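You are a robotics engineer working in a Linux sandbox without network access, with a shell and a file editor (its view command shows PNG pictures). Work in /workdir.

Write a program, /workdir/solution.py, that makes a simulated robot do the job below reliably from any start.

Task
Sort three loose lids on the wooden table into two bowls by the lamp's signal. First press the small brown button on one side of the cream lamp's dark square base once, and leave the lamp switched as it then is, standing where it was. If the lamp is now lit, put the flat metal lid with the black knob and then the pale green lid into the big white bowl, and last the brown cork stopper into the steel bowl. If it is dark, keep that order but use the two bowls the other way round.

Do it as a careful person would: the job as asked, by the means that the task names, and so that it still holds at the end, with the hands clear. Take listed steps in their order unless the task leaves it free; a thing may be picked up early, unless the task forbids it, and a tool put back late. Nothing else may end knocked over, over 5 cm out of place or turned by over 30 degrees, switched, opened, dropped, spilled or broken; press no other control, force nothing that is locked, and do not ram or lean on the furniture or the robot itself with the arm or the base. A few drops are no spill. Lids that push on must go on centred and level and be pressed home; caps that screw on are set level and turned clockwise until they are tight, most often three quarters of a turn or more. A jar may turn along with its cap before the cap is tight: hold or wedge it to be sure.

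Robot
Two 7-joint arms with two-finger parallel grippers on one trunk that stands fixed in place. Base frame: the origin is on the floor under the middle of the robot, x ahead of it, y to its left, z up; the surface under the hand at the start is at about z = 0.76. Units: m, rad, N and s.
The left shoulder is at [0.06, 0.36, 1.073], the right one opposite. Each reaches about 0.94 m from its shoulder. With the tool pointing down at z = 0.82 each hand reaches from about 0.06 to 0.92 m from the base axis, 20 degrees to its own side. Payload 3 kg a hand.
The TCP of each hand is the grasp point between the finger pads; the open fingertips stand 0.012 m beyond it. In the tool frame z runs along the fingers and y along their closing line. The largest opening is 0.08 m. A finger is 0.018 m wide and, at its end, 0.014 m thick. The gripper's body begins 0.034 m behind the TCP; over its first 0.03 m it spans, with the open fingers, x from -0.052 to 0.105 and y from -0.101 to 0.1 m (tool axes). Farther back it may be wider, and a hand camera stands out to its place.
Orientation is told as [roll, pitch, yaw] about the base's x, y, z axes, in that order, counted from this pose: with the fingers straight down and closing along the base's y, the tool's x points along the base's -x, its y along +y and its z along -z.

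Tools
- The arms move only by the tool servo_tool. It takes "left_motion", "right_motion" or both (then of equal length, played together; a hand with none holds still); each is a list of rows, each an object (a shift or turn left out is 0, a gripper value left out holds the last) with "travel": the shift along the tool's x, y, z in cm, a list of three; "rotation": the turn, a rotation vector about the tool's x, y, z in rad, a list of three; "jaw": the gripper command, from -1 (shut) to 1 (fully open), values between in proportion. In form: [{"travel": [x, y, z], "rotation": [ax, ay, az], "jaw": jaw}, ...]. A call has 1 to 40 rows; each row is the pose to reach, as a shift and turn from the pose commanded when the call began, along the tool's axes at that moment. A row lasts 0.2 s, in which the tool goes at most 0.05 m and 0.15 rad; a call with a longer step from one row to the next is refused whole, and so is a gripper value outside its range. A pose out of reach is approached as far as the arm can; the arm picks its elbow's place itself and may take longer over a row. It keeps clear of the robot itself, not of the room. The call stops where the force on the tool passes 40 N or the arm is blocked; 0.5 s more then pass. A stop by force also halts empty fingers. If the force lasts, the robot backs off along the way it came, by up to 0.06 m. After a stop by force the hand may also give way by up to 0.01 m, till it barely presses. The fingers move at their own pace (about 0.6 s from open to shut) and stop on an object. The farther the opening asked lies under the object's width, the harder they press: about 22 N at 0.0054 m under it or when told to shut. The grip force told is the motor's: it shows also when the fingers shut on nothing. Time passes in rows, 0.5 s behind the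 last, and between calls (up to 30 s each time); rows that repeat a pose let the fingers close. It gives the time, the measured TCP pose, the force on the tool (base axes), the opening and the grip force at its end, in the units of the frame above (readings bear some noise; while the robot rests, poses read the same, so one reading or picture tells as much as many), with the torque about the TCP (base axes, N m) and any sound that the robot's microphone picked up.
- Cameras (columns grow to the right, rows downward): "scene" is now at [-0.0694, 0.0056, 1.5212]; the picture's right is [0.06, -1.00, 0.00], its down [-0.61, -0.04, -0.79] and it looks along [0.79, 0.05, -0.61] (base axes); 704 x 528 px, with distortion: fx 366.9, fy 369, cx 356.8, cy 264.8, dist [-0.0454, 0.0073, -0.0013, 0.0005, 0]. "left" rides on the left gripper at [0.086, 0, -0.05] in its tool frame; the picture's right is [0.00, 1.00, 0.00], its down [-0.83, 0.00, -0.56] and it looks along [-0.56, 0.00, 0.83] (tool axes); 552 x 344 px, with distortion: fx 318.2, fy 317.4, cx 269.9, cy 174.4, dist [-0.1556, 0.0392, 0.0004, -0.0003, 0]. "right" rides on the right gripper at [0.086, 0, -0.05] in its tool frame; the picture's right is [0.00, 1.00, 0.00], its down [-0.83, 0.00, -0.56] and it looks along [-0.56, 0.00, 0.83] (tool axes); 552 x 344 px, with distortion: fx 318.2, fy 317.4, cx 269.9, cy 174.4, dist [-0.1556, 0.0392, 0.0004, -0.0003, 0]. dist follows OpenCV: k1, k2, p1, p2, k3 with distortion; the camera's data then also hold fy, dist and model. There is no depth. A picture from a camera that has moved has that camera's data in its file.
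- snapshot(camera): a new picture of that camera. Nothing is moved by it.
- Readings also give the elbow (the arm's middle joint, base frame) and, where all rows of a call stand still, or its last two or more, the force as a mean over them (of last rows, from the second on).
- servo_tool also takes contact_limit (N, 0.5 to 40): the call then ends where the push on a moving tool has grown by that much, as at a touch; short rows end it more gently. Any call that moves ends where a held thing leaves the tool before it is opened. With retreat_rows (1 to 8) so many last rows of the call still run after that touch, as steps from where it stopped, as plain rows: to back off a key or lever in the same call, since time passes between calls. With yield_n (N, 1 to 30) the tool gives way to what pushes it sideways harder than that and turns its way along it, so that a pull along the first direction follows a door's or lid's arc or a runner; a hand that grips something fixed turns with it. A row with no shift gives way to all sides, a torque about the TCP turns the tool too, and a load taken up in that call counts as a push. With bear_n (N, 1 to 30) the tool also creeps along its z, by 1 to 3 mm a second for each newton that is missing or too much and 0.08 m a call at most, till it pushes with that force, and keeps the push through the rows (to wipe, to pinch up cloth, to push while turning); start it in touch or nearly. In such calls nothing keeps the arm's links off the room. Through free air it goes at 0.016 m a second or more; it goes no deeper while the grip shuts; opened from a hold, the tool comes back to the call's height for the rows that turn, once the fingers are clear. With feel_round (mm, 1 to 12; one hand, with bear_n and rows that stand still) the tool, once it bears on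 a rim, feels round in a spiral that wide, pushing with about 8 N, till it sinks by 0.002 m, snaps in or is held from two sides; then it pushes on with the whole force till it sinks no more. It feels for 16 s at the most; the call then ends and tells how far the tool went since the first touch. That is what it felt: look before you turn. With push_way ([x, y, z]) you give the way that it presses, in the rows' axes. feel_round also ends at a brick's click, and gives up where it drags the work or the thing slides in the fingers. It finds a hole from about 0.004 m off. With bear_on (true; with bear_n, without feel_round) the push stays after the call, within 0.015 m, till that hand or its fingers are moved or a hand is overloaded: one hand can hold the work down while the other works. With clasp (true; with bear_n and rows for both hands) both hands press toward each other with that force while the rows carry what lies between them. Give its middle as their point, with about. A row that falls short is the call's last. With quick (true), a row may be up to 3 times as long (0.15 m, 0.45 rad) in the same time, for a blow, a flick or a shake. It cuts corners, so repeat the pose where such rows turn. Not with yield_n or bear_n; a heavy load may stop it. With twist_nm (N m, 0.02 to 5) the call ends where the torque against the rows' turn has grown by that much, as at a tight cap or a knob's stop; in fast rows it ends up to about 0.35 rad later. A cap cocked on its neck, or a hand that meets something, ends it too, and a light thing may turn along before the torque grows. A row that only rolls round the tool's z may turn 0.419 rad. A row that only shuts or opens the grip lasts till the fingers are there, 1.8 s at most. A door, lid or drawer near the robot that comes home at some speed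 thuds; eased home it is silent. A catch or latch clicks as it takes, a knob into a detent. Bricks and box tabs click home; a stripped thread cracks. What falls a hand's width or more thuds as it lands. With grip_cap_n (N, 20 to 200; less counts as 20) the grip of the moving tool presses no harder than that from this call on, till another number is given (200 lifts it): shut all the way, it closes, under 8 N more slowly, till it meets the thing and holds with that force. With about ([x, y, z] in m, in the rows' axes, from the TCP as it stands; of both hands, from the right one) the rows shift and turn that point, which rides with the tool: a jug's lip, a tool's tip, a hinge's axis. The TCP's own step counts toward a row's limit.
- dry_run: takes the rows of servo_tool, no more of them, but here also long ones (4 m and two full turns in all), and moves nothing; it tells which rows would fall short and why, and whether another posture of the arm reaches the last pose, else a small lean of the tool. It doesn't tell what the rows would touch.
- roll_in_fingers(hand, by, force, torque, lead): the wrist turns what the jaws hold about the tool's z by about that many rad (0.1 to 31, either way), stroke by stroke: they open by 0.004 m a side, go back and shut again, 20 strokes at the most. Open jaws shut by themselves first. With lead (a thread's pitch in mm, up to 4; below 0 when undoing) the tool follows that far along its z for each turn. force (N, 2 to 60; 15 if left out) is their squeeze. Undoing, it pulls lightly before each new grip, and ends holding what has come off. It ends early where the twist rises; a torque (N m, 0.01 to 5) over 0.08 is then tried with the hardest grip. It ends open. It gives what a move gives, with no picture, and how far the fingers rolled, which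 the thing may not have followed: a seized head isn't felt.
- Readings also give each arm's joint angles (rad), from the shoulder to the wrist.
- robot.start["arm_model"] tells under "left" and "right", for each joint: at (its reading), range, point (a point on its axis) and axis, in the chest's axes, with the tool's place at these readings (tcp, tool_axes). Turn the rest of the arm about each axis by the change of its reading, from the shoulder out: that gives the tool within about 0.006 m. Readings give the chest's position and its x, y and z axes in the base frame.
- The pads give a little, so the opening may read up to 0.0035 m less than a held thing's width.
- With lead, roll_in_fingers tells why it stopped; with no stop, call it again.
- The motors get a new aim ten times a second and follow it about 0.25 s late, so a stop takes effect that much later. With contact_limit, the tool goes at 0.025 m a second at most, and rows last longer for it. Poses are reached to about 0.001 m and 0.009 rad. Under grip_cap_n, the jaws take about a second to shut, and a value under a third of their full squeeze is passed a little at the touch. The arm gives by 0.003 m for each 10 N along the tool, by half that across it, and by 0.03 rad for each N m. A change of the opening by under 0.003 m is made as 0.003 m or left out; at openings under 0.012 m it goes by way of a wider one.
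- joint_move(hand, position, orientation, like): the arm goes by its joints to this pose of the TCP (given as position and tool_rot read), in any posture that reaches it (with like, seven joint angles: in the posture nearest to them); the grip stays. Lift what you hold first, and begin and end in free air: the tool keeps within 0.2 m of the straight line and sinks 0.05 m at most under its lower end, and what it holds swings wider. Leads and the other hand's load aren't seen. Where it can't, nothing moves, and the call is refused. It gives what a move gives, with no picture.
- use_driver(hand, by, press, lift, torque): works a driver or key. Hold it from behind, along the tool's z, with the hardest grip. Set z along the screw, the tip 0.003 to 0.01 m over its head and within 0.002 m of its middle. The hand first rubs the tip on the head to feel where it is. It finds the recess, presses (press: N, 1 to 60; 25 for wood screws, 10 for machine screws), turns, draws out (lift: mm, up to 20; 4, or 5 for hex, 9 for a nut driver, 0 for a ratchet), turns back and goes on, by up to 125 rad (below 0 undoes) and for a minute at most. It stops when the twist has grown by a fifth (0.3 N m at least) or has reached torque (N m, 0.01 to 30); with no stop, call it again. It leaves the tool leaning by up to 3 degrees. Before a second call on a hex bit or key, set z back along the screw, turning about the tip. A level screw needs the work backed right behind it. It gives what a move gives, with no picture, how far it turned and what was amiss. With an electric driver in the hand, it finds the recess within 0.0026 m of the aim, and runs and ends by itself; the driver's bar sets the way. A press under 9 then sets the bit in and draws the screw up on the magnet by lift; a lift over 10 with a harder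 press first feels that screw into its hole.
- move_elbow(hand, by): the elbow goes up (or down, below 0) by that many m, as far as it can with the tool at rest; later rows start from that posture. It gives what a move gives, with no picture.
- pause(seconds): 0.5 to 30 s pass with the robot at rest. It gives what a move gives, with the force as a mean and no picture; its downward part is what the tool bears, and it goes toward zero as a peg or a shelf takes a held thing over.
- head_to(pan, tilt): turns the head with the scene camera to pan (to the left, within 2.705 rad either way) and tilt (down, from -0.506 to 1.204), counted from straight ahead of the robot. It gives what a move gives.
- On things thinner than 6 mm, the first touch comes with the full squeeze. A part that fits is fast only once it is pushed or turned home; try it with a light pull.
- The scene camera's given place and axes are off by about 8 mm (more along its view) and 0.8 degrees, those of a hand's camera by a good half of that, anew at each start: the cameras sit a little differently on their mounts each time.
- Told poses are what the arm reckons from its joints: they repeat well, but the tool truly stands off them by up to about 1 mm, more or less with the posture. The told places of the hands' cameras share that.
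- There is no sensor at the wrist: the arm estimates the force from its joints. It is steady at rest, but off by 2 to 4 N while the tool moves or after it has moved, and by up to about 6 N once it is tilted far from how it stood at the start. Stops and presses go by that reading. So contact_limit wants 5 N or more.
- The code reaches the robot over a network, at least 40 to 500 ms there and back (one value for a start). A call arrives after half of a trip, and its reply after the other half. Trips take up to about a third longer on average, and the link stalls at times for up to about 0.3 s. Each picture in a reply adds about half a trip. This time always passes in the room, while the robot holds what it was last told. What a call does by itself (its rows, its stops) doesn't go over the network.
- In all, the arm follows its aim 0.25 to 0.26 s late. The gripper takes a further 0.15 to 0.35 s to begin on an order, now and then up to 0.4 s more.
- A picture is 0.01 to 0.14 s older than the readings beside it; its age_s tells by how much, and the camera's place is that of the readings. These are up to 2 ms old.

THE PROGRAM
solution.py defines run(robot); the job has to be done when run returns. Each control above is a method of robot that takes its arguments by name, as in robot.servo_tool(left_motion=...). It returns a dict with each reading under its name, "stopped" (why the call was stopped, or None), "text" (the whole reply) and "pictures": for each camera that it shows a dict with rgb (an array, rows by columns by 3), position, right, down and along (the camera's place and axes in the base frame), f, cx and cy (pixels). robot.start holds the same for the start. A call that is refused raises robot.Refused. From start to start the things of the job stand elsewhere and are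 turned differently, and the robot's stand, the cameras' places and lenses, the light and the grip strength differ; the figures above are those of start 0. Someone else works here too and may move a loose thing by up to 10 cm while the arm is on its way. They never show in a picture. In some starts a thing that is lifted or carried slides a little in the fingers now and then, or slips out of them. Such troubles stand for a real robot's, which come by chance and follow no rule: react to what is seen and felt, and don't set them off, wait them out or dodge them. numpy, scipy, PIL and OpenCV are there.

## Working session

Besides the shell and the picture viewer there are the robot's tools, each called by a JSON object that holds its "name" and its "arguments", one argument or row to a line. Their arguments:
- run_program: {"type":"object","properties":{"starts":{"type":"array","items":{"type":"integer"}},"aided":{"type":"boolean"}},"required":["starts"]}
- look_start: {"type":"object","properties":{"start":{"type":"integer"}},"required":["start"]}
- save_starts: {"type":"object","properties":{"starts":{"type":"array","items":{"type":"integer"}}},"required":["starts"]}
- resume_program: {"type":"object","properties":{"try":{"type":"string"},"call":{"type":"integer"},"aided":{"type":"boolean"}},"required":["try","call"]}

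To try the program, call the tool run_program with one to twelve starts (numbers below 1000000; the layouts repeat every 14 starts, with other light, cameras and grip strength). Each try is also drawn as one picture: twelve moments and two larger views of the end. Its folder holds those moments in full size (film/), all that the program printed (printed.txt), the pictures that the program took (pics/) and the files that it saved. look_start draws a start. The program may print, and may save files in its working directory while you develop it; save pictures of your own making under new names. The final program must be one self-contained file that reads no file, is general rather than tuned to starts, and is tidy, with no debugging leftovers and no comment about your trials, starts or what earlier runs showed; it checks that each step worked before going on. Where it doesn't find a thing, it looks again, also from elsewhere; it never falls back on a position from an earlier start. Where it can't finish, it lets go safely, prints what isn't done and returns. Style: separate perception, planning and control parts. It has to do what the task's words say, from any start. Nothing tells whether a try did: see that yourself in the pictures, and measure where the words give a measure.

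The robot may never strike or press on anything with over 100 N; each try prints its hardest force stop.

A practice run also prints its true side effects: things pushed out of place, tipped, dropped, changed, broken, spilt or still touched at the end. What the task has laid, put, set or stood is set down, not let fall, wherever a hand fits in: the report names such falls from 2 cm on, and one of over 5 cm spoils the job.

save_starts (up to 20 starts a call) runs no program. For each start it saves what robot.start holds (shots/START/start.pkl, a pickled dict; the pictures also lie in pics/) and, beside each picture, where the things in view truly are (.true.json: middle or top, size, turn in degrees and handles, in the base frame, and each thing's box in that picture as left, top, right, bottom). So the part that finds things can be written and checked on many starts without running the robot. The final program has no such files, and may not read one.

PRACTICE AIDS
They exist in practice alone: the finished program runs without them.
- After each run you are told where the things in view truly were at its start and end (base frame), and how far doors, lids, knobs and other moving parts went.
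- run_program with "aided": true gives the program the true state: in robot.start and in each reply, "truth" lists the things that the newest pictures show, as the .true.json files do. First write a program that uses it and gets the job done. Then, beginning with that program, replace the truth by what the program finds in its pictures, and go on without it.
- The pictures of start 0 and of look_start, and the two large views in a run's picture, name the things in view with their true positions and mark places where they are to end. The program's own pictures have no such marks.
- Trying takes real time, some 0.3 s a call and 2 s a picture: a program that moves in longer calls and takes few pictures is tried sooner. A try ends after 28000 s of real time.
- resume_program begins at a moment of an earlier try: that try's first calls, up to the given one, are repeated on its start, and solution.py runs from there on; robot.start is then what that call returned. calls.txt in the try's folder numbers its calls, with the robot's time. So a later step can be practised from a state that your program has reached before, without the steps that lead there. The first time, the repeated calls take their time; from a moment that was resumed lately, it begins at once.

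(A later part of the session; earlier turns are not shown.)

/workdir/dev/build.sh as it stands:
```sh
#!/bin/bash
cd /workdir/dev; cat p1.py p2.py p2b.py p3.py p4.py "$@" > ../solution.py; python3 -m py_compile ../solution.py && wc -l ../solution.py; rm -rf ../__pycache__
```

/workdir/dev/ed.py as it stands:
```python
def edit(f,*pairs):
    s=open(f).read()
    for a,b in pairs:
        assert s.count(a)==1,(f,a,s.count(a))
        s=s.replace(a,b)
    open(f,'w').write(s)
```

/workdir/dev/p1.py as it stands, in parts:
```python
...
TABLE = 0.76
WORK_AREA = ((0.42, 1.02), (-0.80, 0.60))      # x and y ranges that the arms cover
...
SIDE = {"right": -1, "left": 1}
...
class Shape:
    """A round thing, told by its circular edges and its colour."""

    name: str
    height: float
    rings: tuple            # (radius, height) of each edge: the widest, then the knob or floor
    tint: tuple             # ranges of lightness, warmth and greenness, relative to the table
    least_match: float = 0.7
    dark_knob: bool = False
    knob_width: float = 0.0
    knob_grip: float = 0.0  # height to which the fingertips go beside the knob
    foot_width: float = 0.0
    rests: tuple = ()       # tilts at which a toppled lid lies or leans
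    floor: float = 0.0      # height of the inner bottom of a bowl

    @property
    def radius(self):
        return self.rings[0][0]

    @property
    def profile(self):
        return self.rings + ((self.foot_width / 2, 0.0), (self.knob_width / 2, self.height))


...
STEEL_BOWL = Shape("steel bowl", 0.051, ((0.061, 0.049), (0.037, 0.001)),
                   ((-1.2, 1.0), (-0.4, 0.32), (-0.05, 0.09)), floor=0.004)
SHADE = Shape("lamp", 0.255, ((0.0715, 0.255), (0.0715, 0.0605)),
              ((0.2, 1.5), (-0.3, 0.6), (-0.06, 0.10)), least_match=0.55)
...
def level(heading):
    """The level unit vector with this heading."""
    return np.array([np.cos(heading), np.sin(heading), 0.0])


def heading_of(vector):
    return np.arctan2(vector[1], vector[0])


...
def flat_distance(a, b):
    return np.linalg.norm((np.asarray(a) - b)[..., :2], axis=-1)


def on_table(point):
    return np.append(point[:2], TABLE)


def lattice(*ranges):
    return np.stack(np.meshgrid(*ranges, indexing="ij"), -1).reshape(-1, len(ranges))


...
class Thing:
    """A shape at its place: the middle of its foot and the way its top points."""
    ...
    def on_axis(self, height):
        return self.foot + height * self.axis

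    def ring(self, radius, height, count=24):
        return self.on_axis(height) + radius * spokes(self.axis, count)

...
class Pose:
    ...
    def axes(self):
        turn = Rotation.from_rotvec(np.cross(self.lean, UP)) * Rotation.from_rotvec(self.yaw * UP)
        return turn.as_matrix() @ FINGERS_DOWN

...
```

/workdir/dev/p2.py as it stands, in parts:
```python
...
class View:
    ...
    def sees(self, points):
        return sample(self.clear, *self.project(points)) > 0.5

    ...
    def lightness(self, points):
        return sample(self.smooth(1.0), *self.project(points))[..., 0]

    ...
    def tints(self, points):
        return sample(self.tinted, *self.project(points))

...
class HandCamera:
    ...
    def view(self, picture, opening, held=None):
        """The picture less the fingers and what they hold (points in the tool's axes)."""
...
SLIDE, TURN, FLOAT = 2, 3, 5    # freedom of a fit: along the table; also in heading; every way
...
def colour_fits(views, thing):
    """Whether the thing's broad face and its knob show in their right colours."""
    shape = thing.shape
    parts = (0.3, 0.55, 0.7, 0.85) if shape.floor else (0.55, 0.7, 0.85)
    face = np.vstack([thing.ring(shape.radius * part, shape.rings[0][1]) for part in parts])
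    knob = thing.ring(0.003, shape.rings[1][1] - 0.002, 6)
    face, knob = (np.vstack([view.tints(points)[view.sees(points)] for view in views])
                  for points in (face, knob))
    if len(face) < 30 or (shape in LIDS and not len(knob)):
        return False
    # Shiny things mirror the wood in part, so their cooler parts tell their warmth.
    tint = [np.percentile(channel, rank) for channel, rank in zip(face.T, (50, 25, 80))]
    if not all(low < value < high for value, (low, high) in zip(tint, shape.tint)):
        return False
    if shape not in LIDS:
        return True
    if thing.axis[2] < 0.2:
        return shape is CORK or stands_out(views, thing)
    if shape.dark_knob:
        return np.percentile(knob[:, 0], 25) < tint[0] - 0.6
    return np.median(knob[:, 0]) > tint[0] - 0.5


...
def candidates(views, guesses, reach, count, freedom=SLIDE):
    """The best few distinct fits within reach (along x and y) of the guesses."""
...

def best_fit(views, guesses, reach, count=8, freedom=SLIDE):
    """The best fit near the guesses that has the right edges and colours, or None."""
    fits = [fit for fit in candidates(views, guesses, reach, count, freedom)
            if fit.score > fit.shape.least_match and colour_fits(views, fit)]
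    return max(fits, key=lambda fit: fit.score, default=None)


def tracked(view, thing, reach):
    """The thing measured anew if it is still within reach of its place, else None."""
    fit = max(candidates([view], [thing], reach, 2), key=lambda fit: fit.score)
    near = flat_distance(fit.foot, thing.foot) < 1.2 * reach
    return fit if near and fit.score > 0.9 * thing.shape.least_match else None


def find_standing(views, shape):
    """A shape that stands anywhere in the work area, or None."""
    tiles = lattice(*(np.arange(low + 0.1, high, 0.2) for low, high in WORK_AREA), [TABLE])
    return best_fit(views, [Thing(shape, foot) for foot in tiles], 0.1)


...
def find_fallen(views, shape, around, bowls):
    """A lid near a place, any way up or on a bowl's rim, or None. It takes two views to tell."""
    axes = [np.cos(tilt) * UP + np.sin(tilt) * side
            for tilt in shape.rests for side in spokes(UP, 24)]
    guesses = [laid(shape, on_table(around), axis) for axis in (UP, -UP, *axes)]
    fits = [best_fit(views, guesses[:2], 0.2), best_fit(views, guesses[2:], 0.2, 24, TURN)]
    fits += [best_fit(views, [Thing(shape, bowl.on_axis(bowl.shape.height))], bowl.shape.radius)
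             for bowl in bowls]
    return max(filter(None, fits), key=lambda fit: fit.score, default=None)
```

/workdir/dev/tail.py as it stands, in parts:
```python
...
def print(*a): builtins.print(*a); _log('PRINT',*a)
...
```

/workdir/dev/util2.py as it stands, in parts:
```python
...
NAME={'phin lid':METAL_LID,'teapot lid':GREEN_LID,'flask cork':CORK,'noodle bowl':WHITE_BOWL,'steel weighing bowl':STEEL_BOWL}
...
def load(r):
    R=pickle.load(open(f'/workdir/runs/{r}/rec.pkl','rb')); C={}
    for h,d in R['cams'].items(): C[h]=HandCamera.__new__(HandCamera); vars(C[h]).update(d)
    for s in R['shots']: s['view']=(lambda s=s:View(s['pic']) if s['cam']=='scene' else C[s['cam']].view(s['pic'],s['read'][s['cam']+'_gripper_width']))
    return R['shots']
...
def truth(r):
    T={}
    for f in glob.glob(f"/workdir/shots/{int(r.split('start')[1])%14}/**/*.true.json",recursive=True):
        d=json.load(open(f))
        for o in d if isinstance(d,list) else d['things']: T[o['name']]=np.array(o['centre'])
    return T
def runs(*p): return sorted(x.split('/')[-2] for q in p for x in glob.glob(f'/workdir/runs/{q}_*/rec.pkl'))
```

View /tmp/a.png

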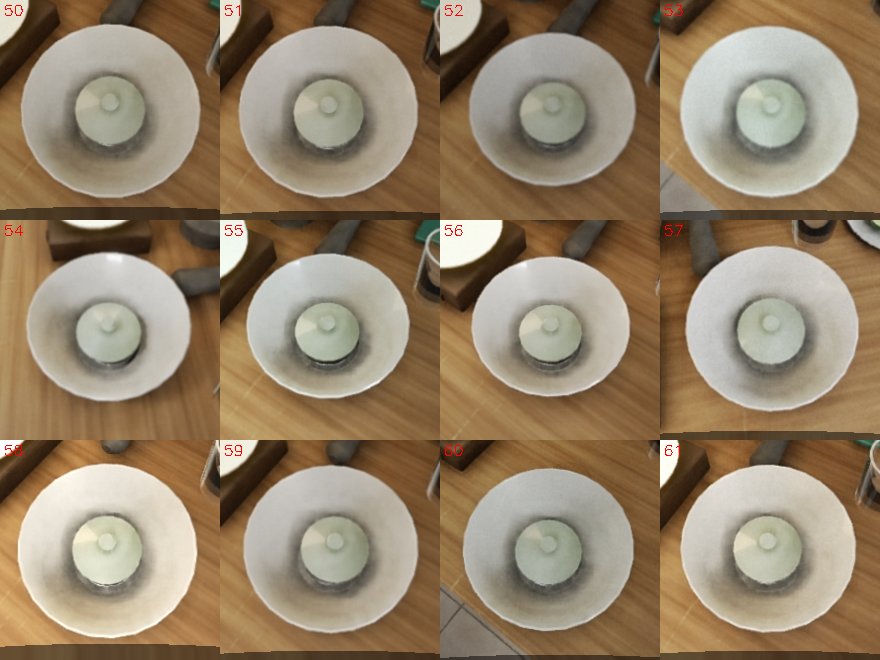

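```bash
cd /workdir/dev && cat t11.py; grep -v "^[lr] t" ../runs/022_start52/log.txt | cut -c1-150 | head -120; cat > t15.py <<'E'
from util2 import *
ims=[]
for r in ('022_start52','022_start57'):
    S=[s for s in load(r) if 'survey' in s['tag']][:4]
    ims.append(np.vstack([s['pic']['rgb'][::-1,::-1,::-1] for s in S[1:]]))
cv2.imwrite('/tmp/a.png',np.hstack(ims))
E
python3 t15.py
```

```text
from util2 import *
import multiprocessing as mp
cv2.setNumThreads(1)
def one(r):
    S=load(r); V=[s['view']() for s in S if s['tag'].startswith('survey')][:4]; T=truth(r); out={}
    tiles = lattice(*(np.arange(low + 0.1, high, 0.2) for low, high in WORK_AREA), [TABLE])
    for n,sh in NAME.items():
        cs=candidates(V,[Thing(sh,f) for f in tiles],0.1,8)
        t=max([(c.score*(1 if colour_fits(V,c) else -1)) for c in cs if flat_distance(c.foot,T[n])<0.02],default=0)
        f=max([(c.score,c.foot[:2].round(2).tolist()) for c in cs if flat_distance(c.foot,T[n])>=0.04 and colour_fits(V,c)],default=(0,0))
        out[n]=(round(t-f[0],2),round(t,2),round(f[0],2),f[1],r)
    return out
res=mp.Pool(2).map(one,runs(*sys.argv[1:]))
for n in NAME:
    print(n,'min true',min(o[n][1] for o in res),'max false',max(o[n][2] for o in res))
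    for o in sorted((o[n] for o in res),key=lambda o:o[0])[:4]: print('    ',*o)
SNAP 0 right calibrate
SNAP 1 left calibrate
SNAP 2 scene read_lamp
   best_fit find_standing lamp [0.7201, 0.3289, 0.76] tilt 0 score 1.00 cpu 0.5
   is_lit read_lamp False cpu 0.0
SNAP 3 right survey/look_from
SNAP 4 right survey/look_from
SNAP 5 right survey/look_from
SNAP 6 left survey/look_from
   best_fit find_standing white bowl [0.7214, 0.1139, 0.76] tilt 0 score 0.79 cpu 1.3
   best_fit find_standing steel bowl [0.871, -0.2582, 0.76] tilt 0 score 0.75 cpu 0.9
   best_fit find_standing None cpu 1.2
   best_fit find_standing green lid [0.6779, -0.1484, 0.76] tilt 0 score 0.70 cpu 1.1
   best_fit find_standing cork stopper [0.6177, -0.2514, 0.76] tilt 0 score 0.63 cpu 2.8
SNAP 7 left survey/look_from
SNAP 8 left survey/look_from
SNAP 9 right survey/look_from
SNAP 10 right survey/look_from
   best_fit find_standing None cpu 1.1
SNAP 11 right survey/look_from
SNAP 12 right survey/look_from
SNAP 13 left survey/look_from
SNAP 14 left survey/look_from
   best_fit find_standing metal lid [0.5825, -0.0194, 0.76] tilt 0 score 0.78 cpu 1.3
SNAP 15 left switch_lamp/locate_button/look_from
   find_base note_base Base(foot=array([0.71818347, 0.33182895, 0.76      ]), heading=np.float64(0.00052010134326767)) cpu 0.5
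SNAP 16 left switch_lamp/locate_button/look_from
   find_base note_base Base(foot=array([0.72050443, 0.33184022, 0.76      ]), heading=np.float64(1.5866365416627966)) cpu 0.2
   find_button locate_button [0.6411 0.2906 0.782 ] cpu 0.0
   plan_press press at [0.6191, 0.2404, 0.7871] yaw -9 lean 33 cpu 0.0
SNAP 17 left switch_lamp/press
   find_button press [0.6412 0.2896 0.7815] cpu 0.0
   HEARD click
SNAP 18 scene switch_lamp/read_lamp
   best_fit find_standing lamp [0.7208, 0.329, 0.76] tilt 0 score 1.05 cpu 0.4
   is_lit read_lamp True cpu 0.0
PRINT The lamp is now lit.
SNAP 19 left locate/looks_at/look_from
   tracked update steel bowl [0.8741, -0.2479, 0.76] tilt 0 score 1.02 cpu 0.1
   best_fit update green lid [0.6817, -0.1415, 0.76] tilt 0 score 1.07 cpu 0.1
   tracked update white bowl [0.7218, 0.1205, 0.76] tilt 0 score 1.27 cpu 0.1
SNAP 20 left locate/looks_at/look_from
   tracked update white bowl [0.7216, 0.1212, 0.76] tilt 0 score 1.18 cpu 0.1
   tracked update steel bowl [0.8749, -0.2487, 0.76] tilt 0 score 1.06 cpu 0.1
   best_fit update green lid [0.6816, -0.1423, 0.76] tilt 0 score 1.04 cpu 0.1
   best_fit update cork stopper [0.6205, -0.2471, 0.76] tilt 0 score 0.76 cpu 0.1
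   best_fit find_in_bowl None cpu 0.5
   best_fit update metal lid [0.5827, -0.0215, 0.76] tilt 0 score 1.24 cpu 0.1
   plan_transfer transfer left at [0.5827, -0.0215, 0.7815] yaw -0 lean 0 | None cpu 3.9
SNAP 21 left pick_up
   tracked pick_up metal lid [0.5819, -0.0216, 0.76] tilt 0 score 1.22 cpu 0.1
SNAP 22 left pick_up
   tracked pick_up None cpu 0.1
PRINT Moving the metal lid: it is no longer where it was.
SNAP 23 left locate/looks_at/look_from
   tracked update white bowl [0.7217, 0.1211, 0.76] tilt 0 score 1.16 cpu 0.1
   tracked update steel bowl [0.8747, -0.2492, 0.76] tilt 0 score 1.08 cpu 0.1
   best_fit update green lid [0.6815, -0.1424, 0.76] tilt 0 score 1.02 cpu 0.1
   best_fit update cork stopper [0.6204, -0.2471, 0.76] tilt 0 score 0.73 cpu 0.2
   best_fit find_in_bowl None cpu 0.6
   best_fit update metal lid [0.5846, -0.1174, 0.76] tilt 0 score 1.19 cpu 0.1
   plan_transfer transfer left at [0.5846, -0.1174, 0.7815] yaw -42 lean 0 | None cpu 3.9
SNAP 24 left pick_up
   tracked pick_up metal lid [0.5833, -0.1184, 0.76] tilt 0 score 1.19 cpu 0.1
SNAP 25 left pick_up
   tracked pick_up metal lid [0.5829, -0.1181, 0.76] tilt 0 score 1.22 cpu 0.1
   plan_release release_in 2.2662 | at [0.7218, 0.1205, 0.7995] yaw 64 lean 0 cpu 0.3
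   plan_carry carry [0.07, 0.07, 0.07, 0.07, 0.07, 0.07, 0.07, 0.07, 0.13, 0.13, 0.13, 0.13, 0.13, 0.13, 0.13, 0.13, 0.13] cpu 0.1
SNAP 26 left set_in
   tracked update white bowl [0.7204, 0.1213, 0.76] tilt 0 score 1.23 cpu 0.1
   plan_release release_in 2.2662 | at [0.7204, 0.1213, 0.7995] yaw 64 lean 0 cpu 0.3
   plan_carry carry [0.13, 0.13] cpu 0.0
SNAP 27 left locate/looks_at/look_from
   tracked update white bowl [0.7219, 0.1208, 0.76] tilt 0 score 1.33 cpu 0.1
   tracked update steel bowl [0.8742, -0.2467, 0.76] tilt 0 score 1.03 cpu 0.1
   best_fit update green lid [0.6821, -0.141, 0.76] tilt 0 score 1.08 cpu 0.1
   best_fit find_in_bowl metal lid [0.7213, 0.1239, 0.7716] tilt 10 score 0.99 cpu 0.3
PRINT The metal lid is in the white bowl.
SNAP 28 left locate/looks_at/look_from
   tracked update steel bowl [0.8738, -0.2487, 0.76] tilt 0 score 1.08 cpu 0.1
   best_fit update cork stopper [0.6204, -0.2477, 0.76] tilt 0 score 0.69 cpu 0.2
   best_fit update green lid [0.6805, -0.143, 0.76] tilt 0 score 1.10 cpu 0.1
   plan_transfer transfer right at [0.6805, -0.143, 0.7935] yaw 19 lean 16 | None cpu 3.7
SNAP 29 right pick_up
   tracked pick_up green lid [0.6792, -0.1437, 0.76] tilt 0 score 1.21 cpu 0.1
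SNAP 30 right pick_up
   tracked pick_up green lid [0.6782, -0.1434, 0.76] tilt 0 score 1.11 cpu 0.1
   plan_release release_in 0.1543 | at [0.7204, 0.1213, 0.8155] yaw 36 lean 16 cpu 0.2
   plan_carry carry [0.08, 0.08, 0.08, 0.08, 0.08, 0.14, 0.14, 0.14, 0.14, 0.14, 0.14, 0.14] cpu 0.1
SNAP 31 right set_in
   tracked update white bowl [0.7214, 0.1204, 0.76] tilt 0 score 0.98 cpu 0.1
   plan_release release_in 0.1542 | at [0.7214, 0.1204, 0.8155] yaw 36 lean 16 cpu 0.2
   plan_carry carry [0.14, 0.14] cpu 0.0
SNAP 32 right locate/looks_at/look_from
   tracked update white bowl [0.721, 0.1156, 0.76] tilt 0 score 1.20 cpu 0.1
   best_fit find_in_bowl None cpu 0.8
   best_fit update None cpu 0.1
   best_fit find_in_bowl green lid [0.7234, 0.1165, 0.7805] tilt 1 score 1.14 cpu 0.5
PRINT The green lid is in the white bowl.
SNAP 33 right locate/looks_at/look_from
   tracked update steel bowl [0.8714, -0.2541, 0.76] tilt 0 score 1.07 cpu 0.1
SNAP 34 right locate/looks_at/look_from
   tracked update white bowl [0.722, 0.11, 0.76] tilt 0 score 0.97 cpu 0.1
   tracked update steel bowl [0.8718, -0.2573, 0.76] tilt 0 score 0.94 cpu 0.1
   best_fit find_in_bowl None cpu 0.5
   best_fit update None cpu 0.1
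   best_fit find_in_bowl green lid [0.7252, 0.1135, 0.7783] tilt 4 score 0.73 cpu 0.5
   best_fit update cork stopper [0.6179, -0.2522, 0.76] tilt 0 score 0.91 cpu 0.2
   plan_transfer transfer right at [0.6179, -0.2522, 0.81] yaw 59 lean 16 | None cpu 2.0
SNAP 35 right pick_up
   tracked pick_up cork stopper [0.6182, -0.2483, 0.76] tilt 0 score 0.85 cpu 0.2
SNAP 36 right pick_up
   tracked pick_up cork stopper [0.6176, -0.2478, 0.76] tilt 0 score 0.85 cpu 0.2
   plan_release release_in 0.2308 | at [0.8714, -0.2541, 0.814] yaw 55 lean 16 cpu 0.2
   plan_carry carry [0.1, 0.1, 0.1, 0.1, 0.1, 0.1, 0.12, 0.14, 0.14, 0.14, 0.14, 0.14] cpu 0.1
SNAP 37 right set_in
   tracked update steel bowl [0.8693, -0.2516, 0.76] tilt 0 score 1.12 cpu 0.1
   plan_release release_in 0.2306 | at [0.8693, -0.2516, 0.814] yaw 56 lean 16 cpu 0.2
   plan_carry carry [0.14, 0.14] cpu 0.0
SNAP 38 right locate/looks_at/look_from
```

View /tmp/a.png

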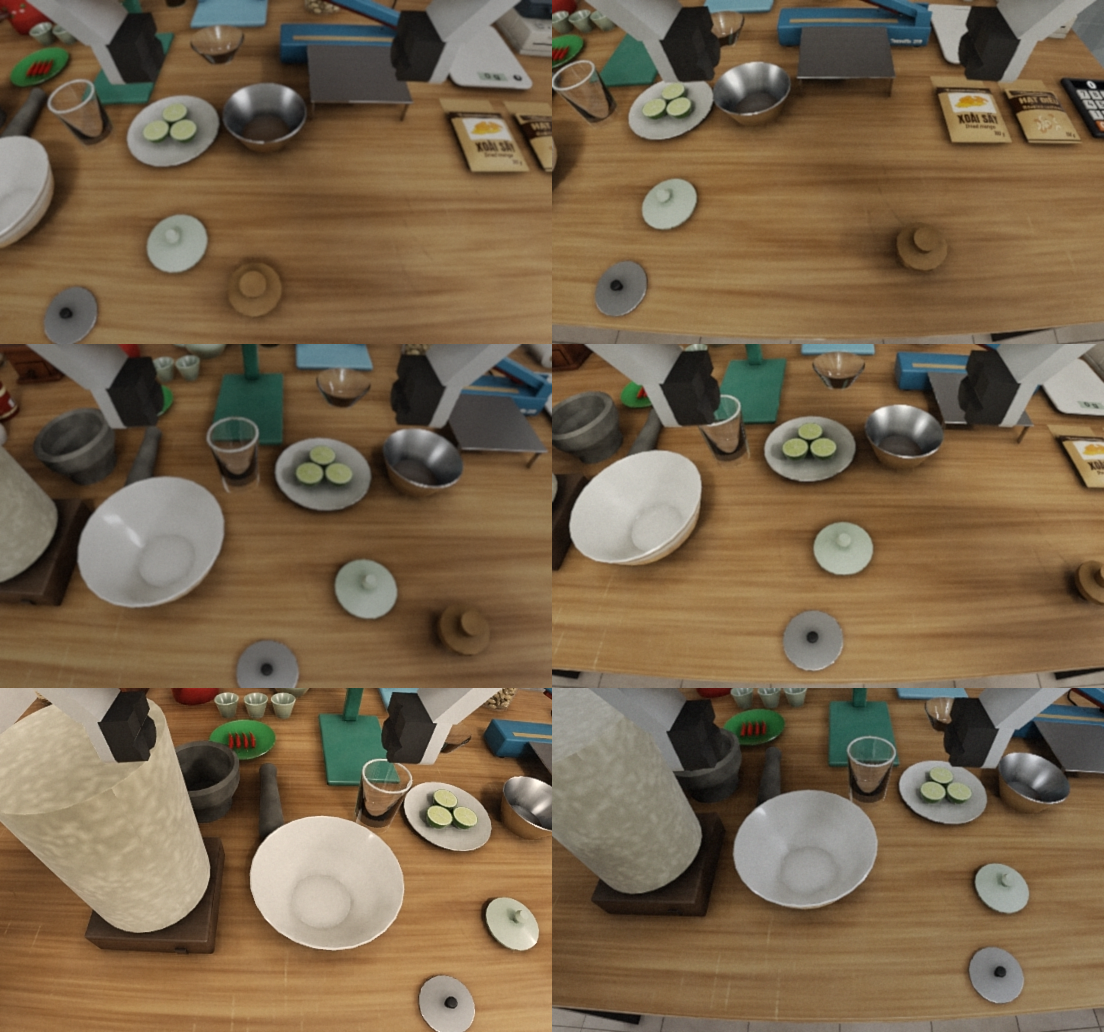

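```bash
cd /workdir/dev && cat > t16.py <<'E'
from util2 import *
import multiprocessing as mp
cv2.setNumThreads(1)
def stats(v,t):
    face=np.vstack([t.ring(t.shape.radius*p,t.shape.rings[0][1]) for p in (0.3,0.55,0.7,0.85)])
    L=v.tints(face)[v.sees(face)][:,0]; return np.percentile(L,[10,50,90])
def one(r):
    S=load(r); V=[s['view']() for s in S if s['tag'].startswith('survey')][:4]; T=truth(r); out=[]
    for n in ('steel weighing bowl','stone mortar'):
        p=T.get(n, T['steel weighing bowl']+[0.03,0.55,0])
        for k,v in enumerate(V):
            th=Thing(STEEL_BOWL,on_table(p))
            if v.sees(th.hull).mean()<0.4: continue
            f=max(candidates([v],[th],0.015 if 'steel' in n else 0.07,2),key=lambda f:f.score)
            if f.score>0.45 and v.sees(f.hull).mean()>0.4: out.append((n,f.score,colour_fits([v],f),v.sees(f.hull).mean(),*stats(v,f)))
    return out
res=sum(mp.Pool(2).map(one,runs(*sys.argv[1:])),[])
for n in ('steel weighing bowl','stone mortar'):
    a=np.array([o[1:] for o in res if o[0]==n],float); a=np.c_[a,a[:,5]-a[:,3],a[:,5]-a[:,4]]
    print(n,len(a),'score colour seen p10 p50 p90 p90-p10 p90-p50'); print(np.percentile(a,[0,2,10,50,90,98,100],axis=0).round(2))
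E
python3 t16.py 014 016 020 022
```

```text
steel weighing bowl 126 score colour seen p10 p50 p90 p90-p10 p90-p50
[[ 0.5   0.    0.51 -0.87 -0.45 -0.3   0.35  0.06]
 [ 0.66  0.    0.54 -0.85 -0.35 -0.11  0.49  0.2 ]
 [ 0.78  1.    0.65 -0.79 -0.24  0.41  0.78  0.3 ]
 [ 0.97  1.    0.99 -0.55 -0.01  0.57  1.11  0.56]
 [ 1.08  1.    1.   -0.32  0.25  0.67  1.28  0.7 ]
 [ 1.11  1.    1.   -0.01  0.48  0.74  1.33  0.76]
 [ 1.11  1.    1.    0.08  0.54  0.77  1.38  0.86]]
stone mortar 50 score colour seen p10 p50 p90 p90-p10 p90-p50
[[ 0.47  0.    0.46 -1.58 -0.89 -0.73  0.29  0.11]
 [ 0.48  0.    0.48 -1.5  -0.87 -0.69  0.32  0.12]
 [ 0.52  0.    0.53 -1.05 -0.58 -0.33  0.34  0.16]
 [ 0.69  1.    0.92 -0.63 -0.4  -0.17  0.43  0.2 ]
 [ 0.91  1.    1.   -0.49 -0.3   0.11  0.87  0.46]
 [ 0.98  1.    1.   -0.46 -0.26  0.44  1.94  1.25]
 [ 1.03  1.    1.   -0.43 -0.23  0.48  1.99  1.28]]
```

```bash
cd /workdir/dev && python3 - <<'E'
from ed import edit
edit('t16.py',
("return np.percentile(L,[10,50,90])","return np.percentile(L,[25,50,78])"),
("v.sees(f.hull).mean()>0.4:","v.sees(f.hull).mean()>0.75:"))
E
python3 t16.py 010 014 016 018 019 020 022
```

```text
steel weighing bowl 168 score colour seen p10 p50 p90 p90-p10 p90-p50
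[[ 0.77  1.    0.83 -0.74 -0.39  0.05  0.35  0.15]
 [ 0.81  1.    0.87 -0.71 -0.26  0.14  0.38  0.16]
 [ 0.89  1.    0.91 -0.66 -0.2   0.19  0.56  0.22]
 [ 0.98  1.    1.   -0.36  0.01  0.41  0.76  0.37]
 [ 1.09  1.    1.   -0.05  0.28  0.55  0.87  0.46]
 [ 1.11  1.    1.    0.28  0.49  0.66  0.93  0.49]
 [ 1.14  1.    1.    0.32  0.54  0.71  0.97  0.52]]
stone mortar 53 score colour seen p10 p50 p90 p90-p10 p90-p50
[[ 0.46  0.    0.84 -1.18 -0.87 -0.52  0.14  0.06]
 [ 0.47  0.    0.85 -1.1  -0.81 -0.43  0.15  0.07]
 [ 0.51  1.    0.89 -0.84 -0.62 -0.34  0.19  0.08]
 [ 0.76  1.    0.94 -0.54 -0.41 -0.28  0.24  0.13]
 [ 0.93  1.    1.   -0.46 -0.3   0.3   1.03  0.6 ]
 [ 1.02  1.    1.   -0.38 -0.23  0.42  1.41  1.1 ]
 [ 1.05  1.    1.   -0.35  0.14  0.45  1.49  1.16]]
```

```bash
cd /workdir/dev && mkdir -p v2 && cp p*.py v2/ && python3 - <<'E'
from ed import edit
edit('p1.py',
('''    dark_knob: bool = False
''','''    gleaming: bool = False  # its highlights tell its lightness
    dark_knob: bool = False
'''),
('''((-1.2, 1.0), (-0.4, 0.32), (-0.05, 0.09)), floor=0.004)''','''((-0.12, 1.3), (-0.4, 0.36), (-0.05, 0.09)), gleaming=True, floor=0.004)'''))
edit('p2.py',
('''    tint = [np.percentile(channel, rank) for channel, rank in zip(face.T, (50, 25, 80))]
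''','''    ranks = (78 if shape.gleaming else 50, 25, 80)
    tint = [np.percentile(channel, rank) for channel, rank in zip(face.T, ranks)]
'''),
('''def find_standing(views, shape):
    """A shape that stands anywhere in the work area, or None."""
    tiles = lattice(*(np.arange(low + 0.1, high, 0.2) for low, high in WORK_AREA), [TABLE])
    return best_fit(views, [Thing(shape, foot) for foot in tiles], 0.1)
''','''def agreed(views, thing):
    """The mean of each view's own fit near a rough one, as no two cameras quite agree; or None."""
    views = [view for view in views if view.sees(thing.hull).mean() > 0.7]
    fits = [max(candidates([view], [thing], 0.012, 2), key=lambda fit: fit.score) for view in views]
    votes = [colour_fits([view], fit) for view, fit in zip(views, fits)]
    if not views or np.mean(votes) < 0.5:
        return None
    scores = [fit.score for fit in fits]
    if (np.mean(scores) + max(scores)) / 2 < thing.shape.least_match:
        return None
    return replace(thing, foot=np.mean([fit.foot for fit in fits], axis=0), score=np.mean(scores))


def find_standing(views, shape):
    """A shape that stands anywhere in the work area, or None."""
    tiles = lattice(*(np.arange(low + 0.1, high, 0.2) for low, high in WORK_AREA), [TABLE])
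    rough = candidates(views, [Thing(shape, foot) for foot in tiles], 0.1, 8)
    return best_of(agreed(views, fit) for fit in rough)
'''),
('''def best_fit(views, guesses, reach, count=8, freedom=SLIDE):
    """The best fit near the guesses that has the right edges and colours, or None."""
    fits = [fit for fit in candidates(views, guesses, reach, count, freedom)
            if fit.score > fit.shape.least_match and colour_fits(views, fit)]
    return max(fits, key=lambda fit: fit.score, default=None)
''','''def best_of(fits):
    return max(filter(None, fits), key=lambda fit: fit.score, default=None)


def best_fit(views, guesses, reach, count=8, freedom=SLIDE):
    """The best fit near the guesses that has the right edges and colours, or None."""
    return best_of(fit for fit in candidates(views, guesses, reach, count, freedom)
                   if fit.score > fit.shape.least_match and colour_fits(views, fit))
'''),
('''    fit = max(candidates([view], [thing], reach, 2), key=lambda fit: fit.score)
''','''    fit = best_of(candidates([view], [thing], reach, 2))
'''),
('''[max(candidates([view], [thing], 0.012, 2), key=lambda fit: fit.score) for view in views]''','''[best_of(candidates([view], [thing], 0.012, 2)) for view in views]'''),
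('''             for bowl in bowls]
    return max(filter(None, fits), key=lambda fit: fit.score, default=None)
''','''             for bowl in bowls]
    return best_of(fits)
'''))
E
cat > t17.py <<'E'
from util2 import *
import multiprocessing as mp
cv2.setNumThreads(1)
SIG=float(sys.argv[1])
def one(r):
    S=[s for s in load(r) if s['tag'].startswith('survey')][:4]; V=[s['view']() for s in S]; T=truth(r); out={}
    rng=np.random.default_rng(int(r.split('start')[1])); E={h:Rotation.from_rotvec(np.radians(SIG)*rng.normal(size=3)*[1,1,0]).as_matrix() for h in SIDE}
    for s,v in zip(S,V): v.axes=v.axes@E[s['cam']]
    tiles = lattice(*(np.arange(low + 0.1, high, 0.2) for low, high in WORK_AREA), [TABLE])
    for n,sh in NAME.items():
        t0=time.process_time(); lo=replace(sh,least_match=0.0)
        rough=candidates(V,[Thing(sh,f) for f in tiles],0.1,8)
        old=sh.least_match; object.__setattr__(sh,'least_match',0.0)
        cs=list(filter(None,(agreed(V,c) for c in rough))); object.__setattr__(sh,'least_match',old)
        t=max([c.score for c in cs if flat_distance(c.foot,T[n])<0.03],default=0)
        f=max([(c.score,c.foot[:2].round(2).tolist()) for c in cs if flat_distance(c.foot,T[n])>=0.04],default=(0,0))
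        out[n]=(round(t-f[0],2),round(t,2),round(f[0],2),f[1],r,round(time.process_time()-t0,1))
    return out
res=mp.Pool(2).map(one,runs(*sys.argv[2:]))
for n in NAME:
    print(n,'min true',min(o[n][1] for o in res),'max false',max(o[n][2] for o in res))
    for o in sorted((o[n] for o in res),key=lambda o:o[0])[:3]: print('    ',*o)
E
python3 t17.py 0 016 020 022; python3 t17.py 0.6 022
```

```text
phin lid min true 1.05 max false 0.41
     0.75 1.16 0.41 [0.99, -0.75] 016_start43 1.8
     0.8 1.14 0.35 [0.48, 0.37] 016_start49 2.0
     1.05 1.05 0 0 020_start5 1.7
teapot lid min true 1.0 max false 0.54
     0.55 1.04 0.49 [0.86, -0.67] 022_start53 1.5
     0.55 1.08 0.52 [0.74, 0.13] 022_start56 1.6
     0.56 1.06 0.5 [0.86, -0.63] 022_start52 1.6
flask cork min true 0.73 max false 0.44
     0.39 0.73 0.35 [0.8, -0.61] 016_start46 4.2
     0.42 0.8 0.39 [0.81, -0.71] 016_start44 4.2
     0.47 0.91 0.44 [0.91, 0.12] 020_start1 3.7
noodle bowl min true 1.01 max false 0.56
     0.58 1.01 0.43 [0.77, 0.34] 016_start42 1.1
     0.63 1.19 0.56 [0.97, -0.72] 022_start51 1.1
     0.67 1.06 0.38 [0.95, -0.67] 016_start38 1.3
steel weighing bowl min true 0.85 max false 0.62
     0.31 0.93 0.62 [0.95, 0.22] 016_start47 1.2
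     0.32 0.87 0.54 [0.97, -0.7] 016_start49 1.3
     0.33 0.96 0.62 [0.99, 0.32] 022_start56 1.1
phin lid min true 1.09 max false 0.45
     0.73 1.19 0.45 [0.98, -0.75] 022_start57 1.8
     1.09 1.09 0 0 022_start51 1.8
     1.16 1.16 0 0 022_start52 2.0
teapot lid min true 1.02 max false 0.52
     0.51 1.02 0.51 [0.87, -0.67] 022_start59 1.8
     0.55 1.07 0.52 [0.74, 0.13] 022_start56 1.6
     0.56 1.05 0.5 [0.86, -0.63] 022_start52 1.5
flask cork min true 0.77 max false 0
     0.77 0.77 0 0 022_start53 3.8
     0.8 0.8 0 0 022_start55 3.9
     0.83 0.83 0 0 022_start60 4.3
noodle bowl min true 0.99 max false 0.56
     0.64 1.2 0.56 [0.98, -0.73] 022_start51 1.1
     0.64 1.05 0.41 [1.01, 0.36] 022_start54 1.2
     0.65 1.01 0.37 [0.72, 0.29] 022_start59 1.2
steel weighing bowl min true 0.92 max false 0.55
     0.37 0.92 0.55 [0.97, 0.25] 022_start55 1.1
     0.46 0.97 0.52 [0.98, 0.33] 022_start56 1.1
     0.51 0.97 0.46 [0.9, 0.24] 022_start53 1.1
```

```bash
cd /workdir/dev && cat > t18.py <<'E'
from util2 import *
import multiprocessing as mp
cv2.setNumThreads(1)
def one(r):
    out=[]
    for s in [s for s in load(r) if s['cam']=='scene'][:2]:
        v=s['view'](); f=find_standing([v],SHADE)
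        front = heading_of(v.position - f.foot)
        wall = np.array([f.on_axis(h) + SHADE.radius * level(front + t) for h in (0.10, 0.15, 0.20) for t in (-0.7, 0.0, 0.7)])
        out+=[f.score,flat_distance(f.foot,truth(r)['night lamp button']+[0.078,0.04,0]),np.median(v.lightness(wall))-np.median(v.lightness(f.ring(SHADE.radius/2,SHADE.height)))]
    return out
a=np.array(mp.Pool(2).map(one,runs(*sys.argv[1:]))); print(len(a)); print(np.percentile(a,[0,10,50,90,100],axis=0).round(3))
E
python3 t18.py 014 016 020 022; awk 'length>100{print FILENAME": "FNR": "length}' p*.py; ./build.sh tail.py
```

```text
38
[[ 0.865  0.001 -0.082  0.864  0.001  0.217]
 [ 0.911  0.007 -0.074  0.937  0.007  0.243]
 [ 1.016  0.017 -0.06   1.056  0.017  0.29 ]
 [ 1.073  0.032 -0.049  1.116  0.031  0.305]
 [ 1.101  0.039 -0.038  1.144  0.04   0.311]]
1589 ../solution.py
```

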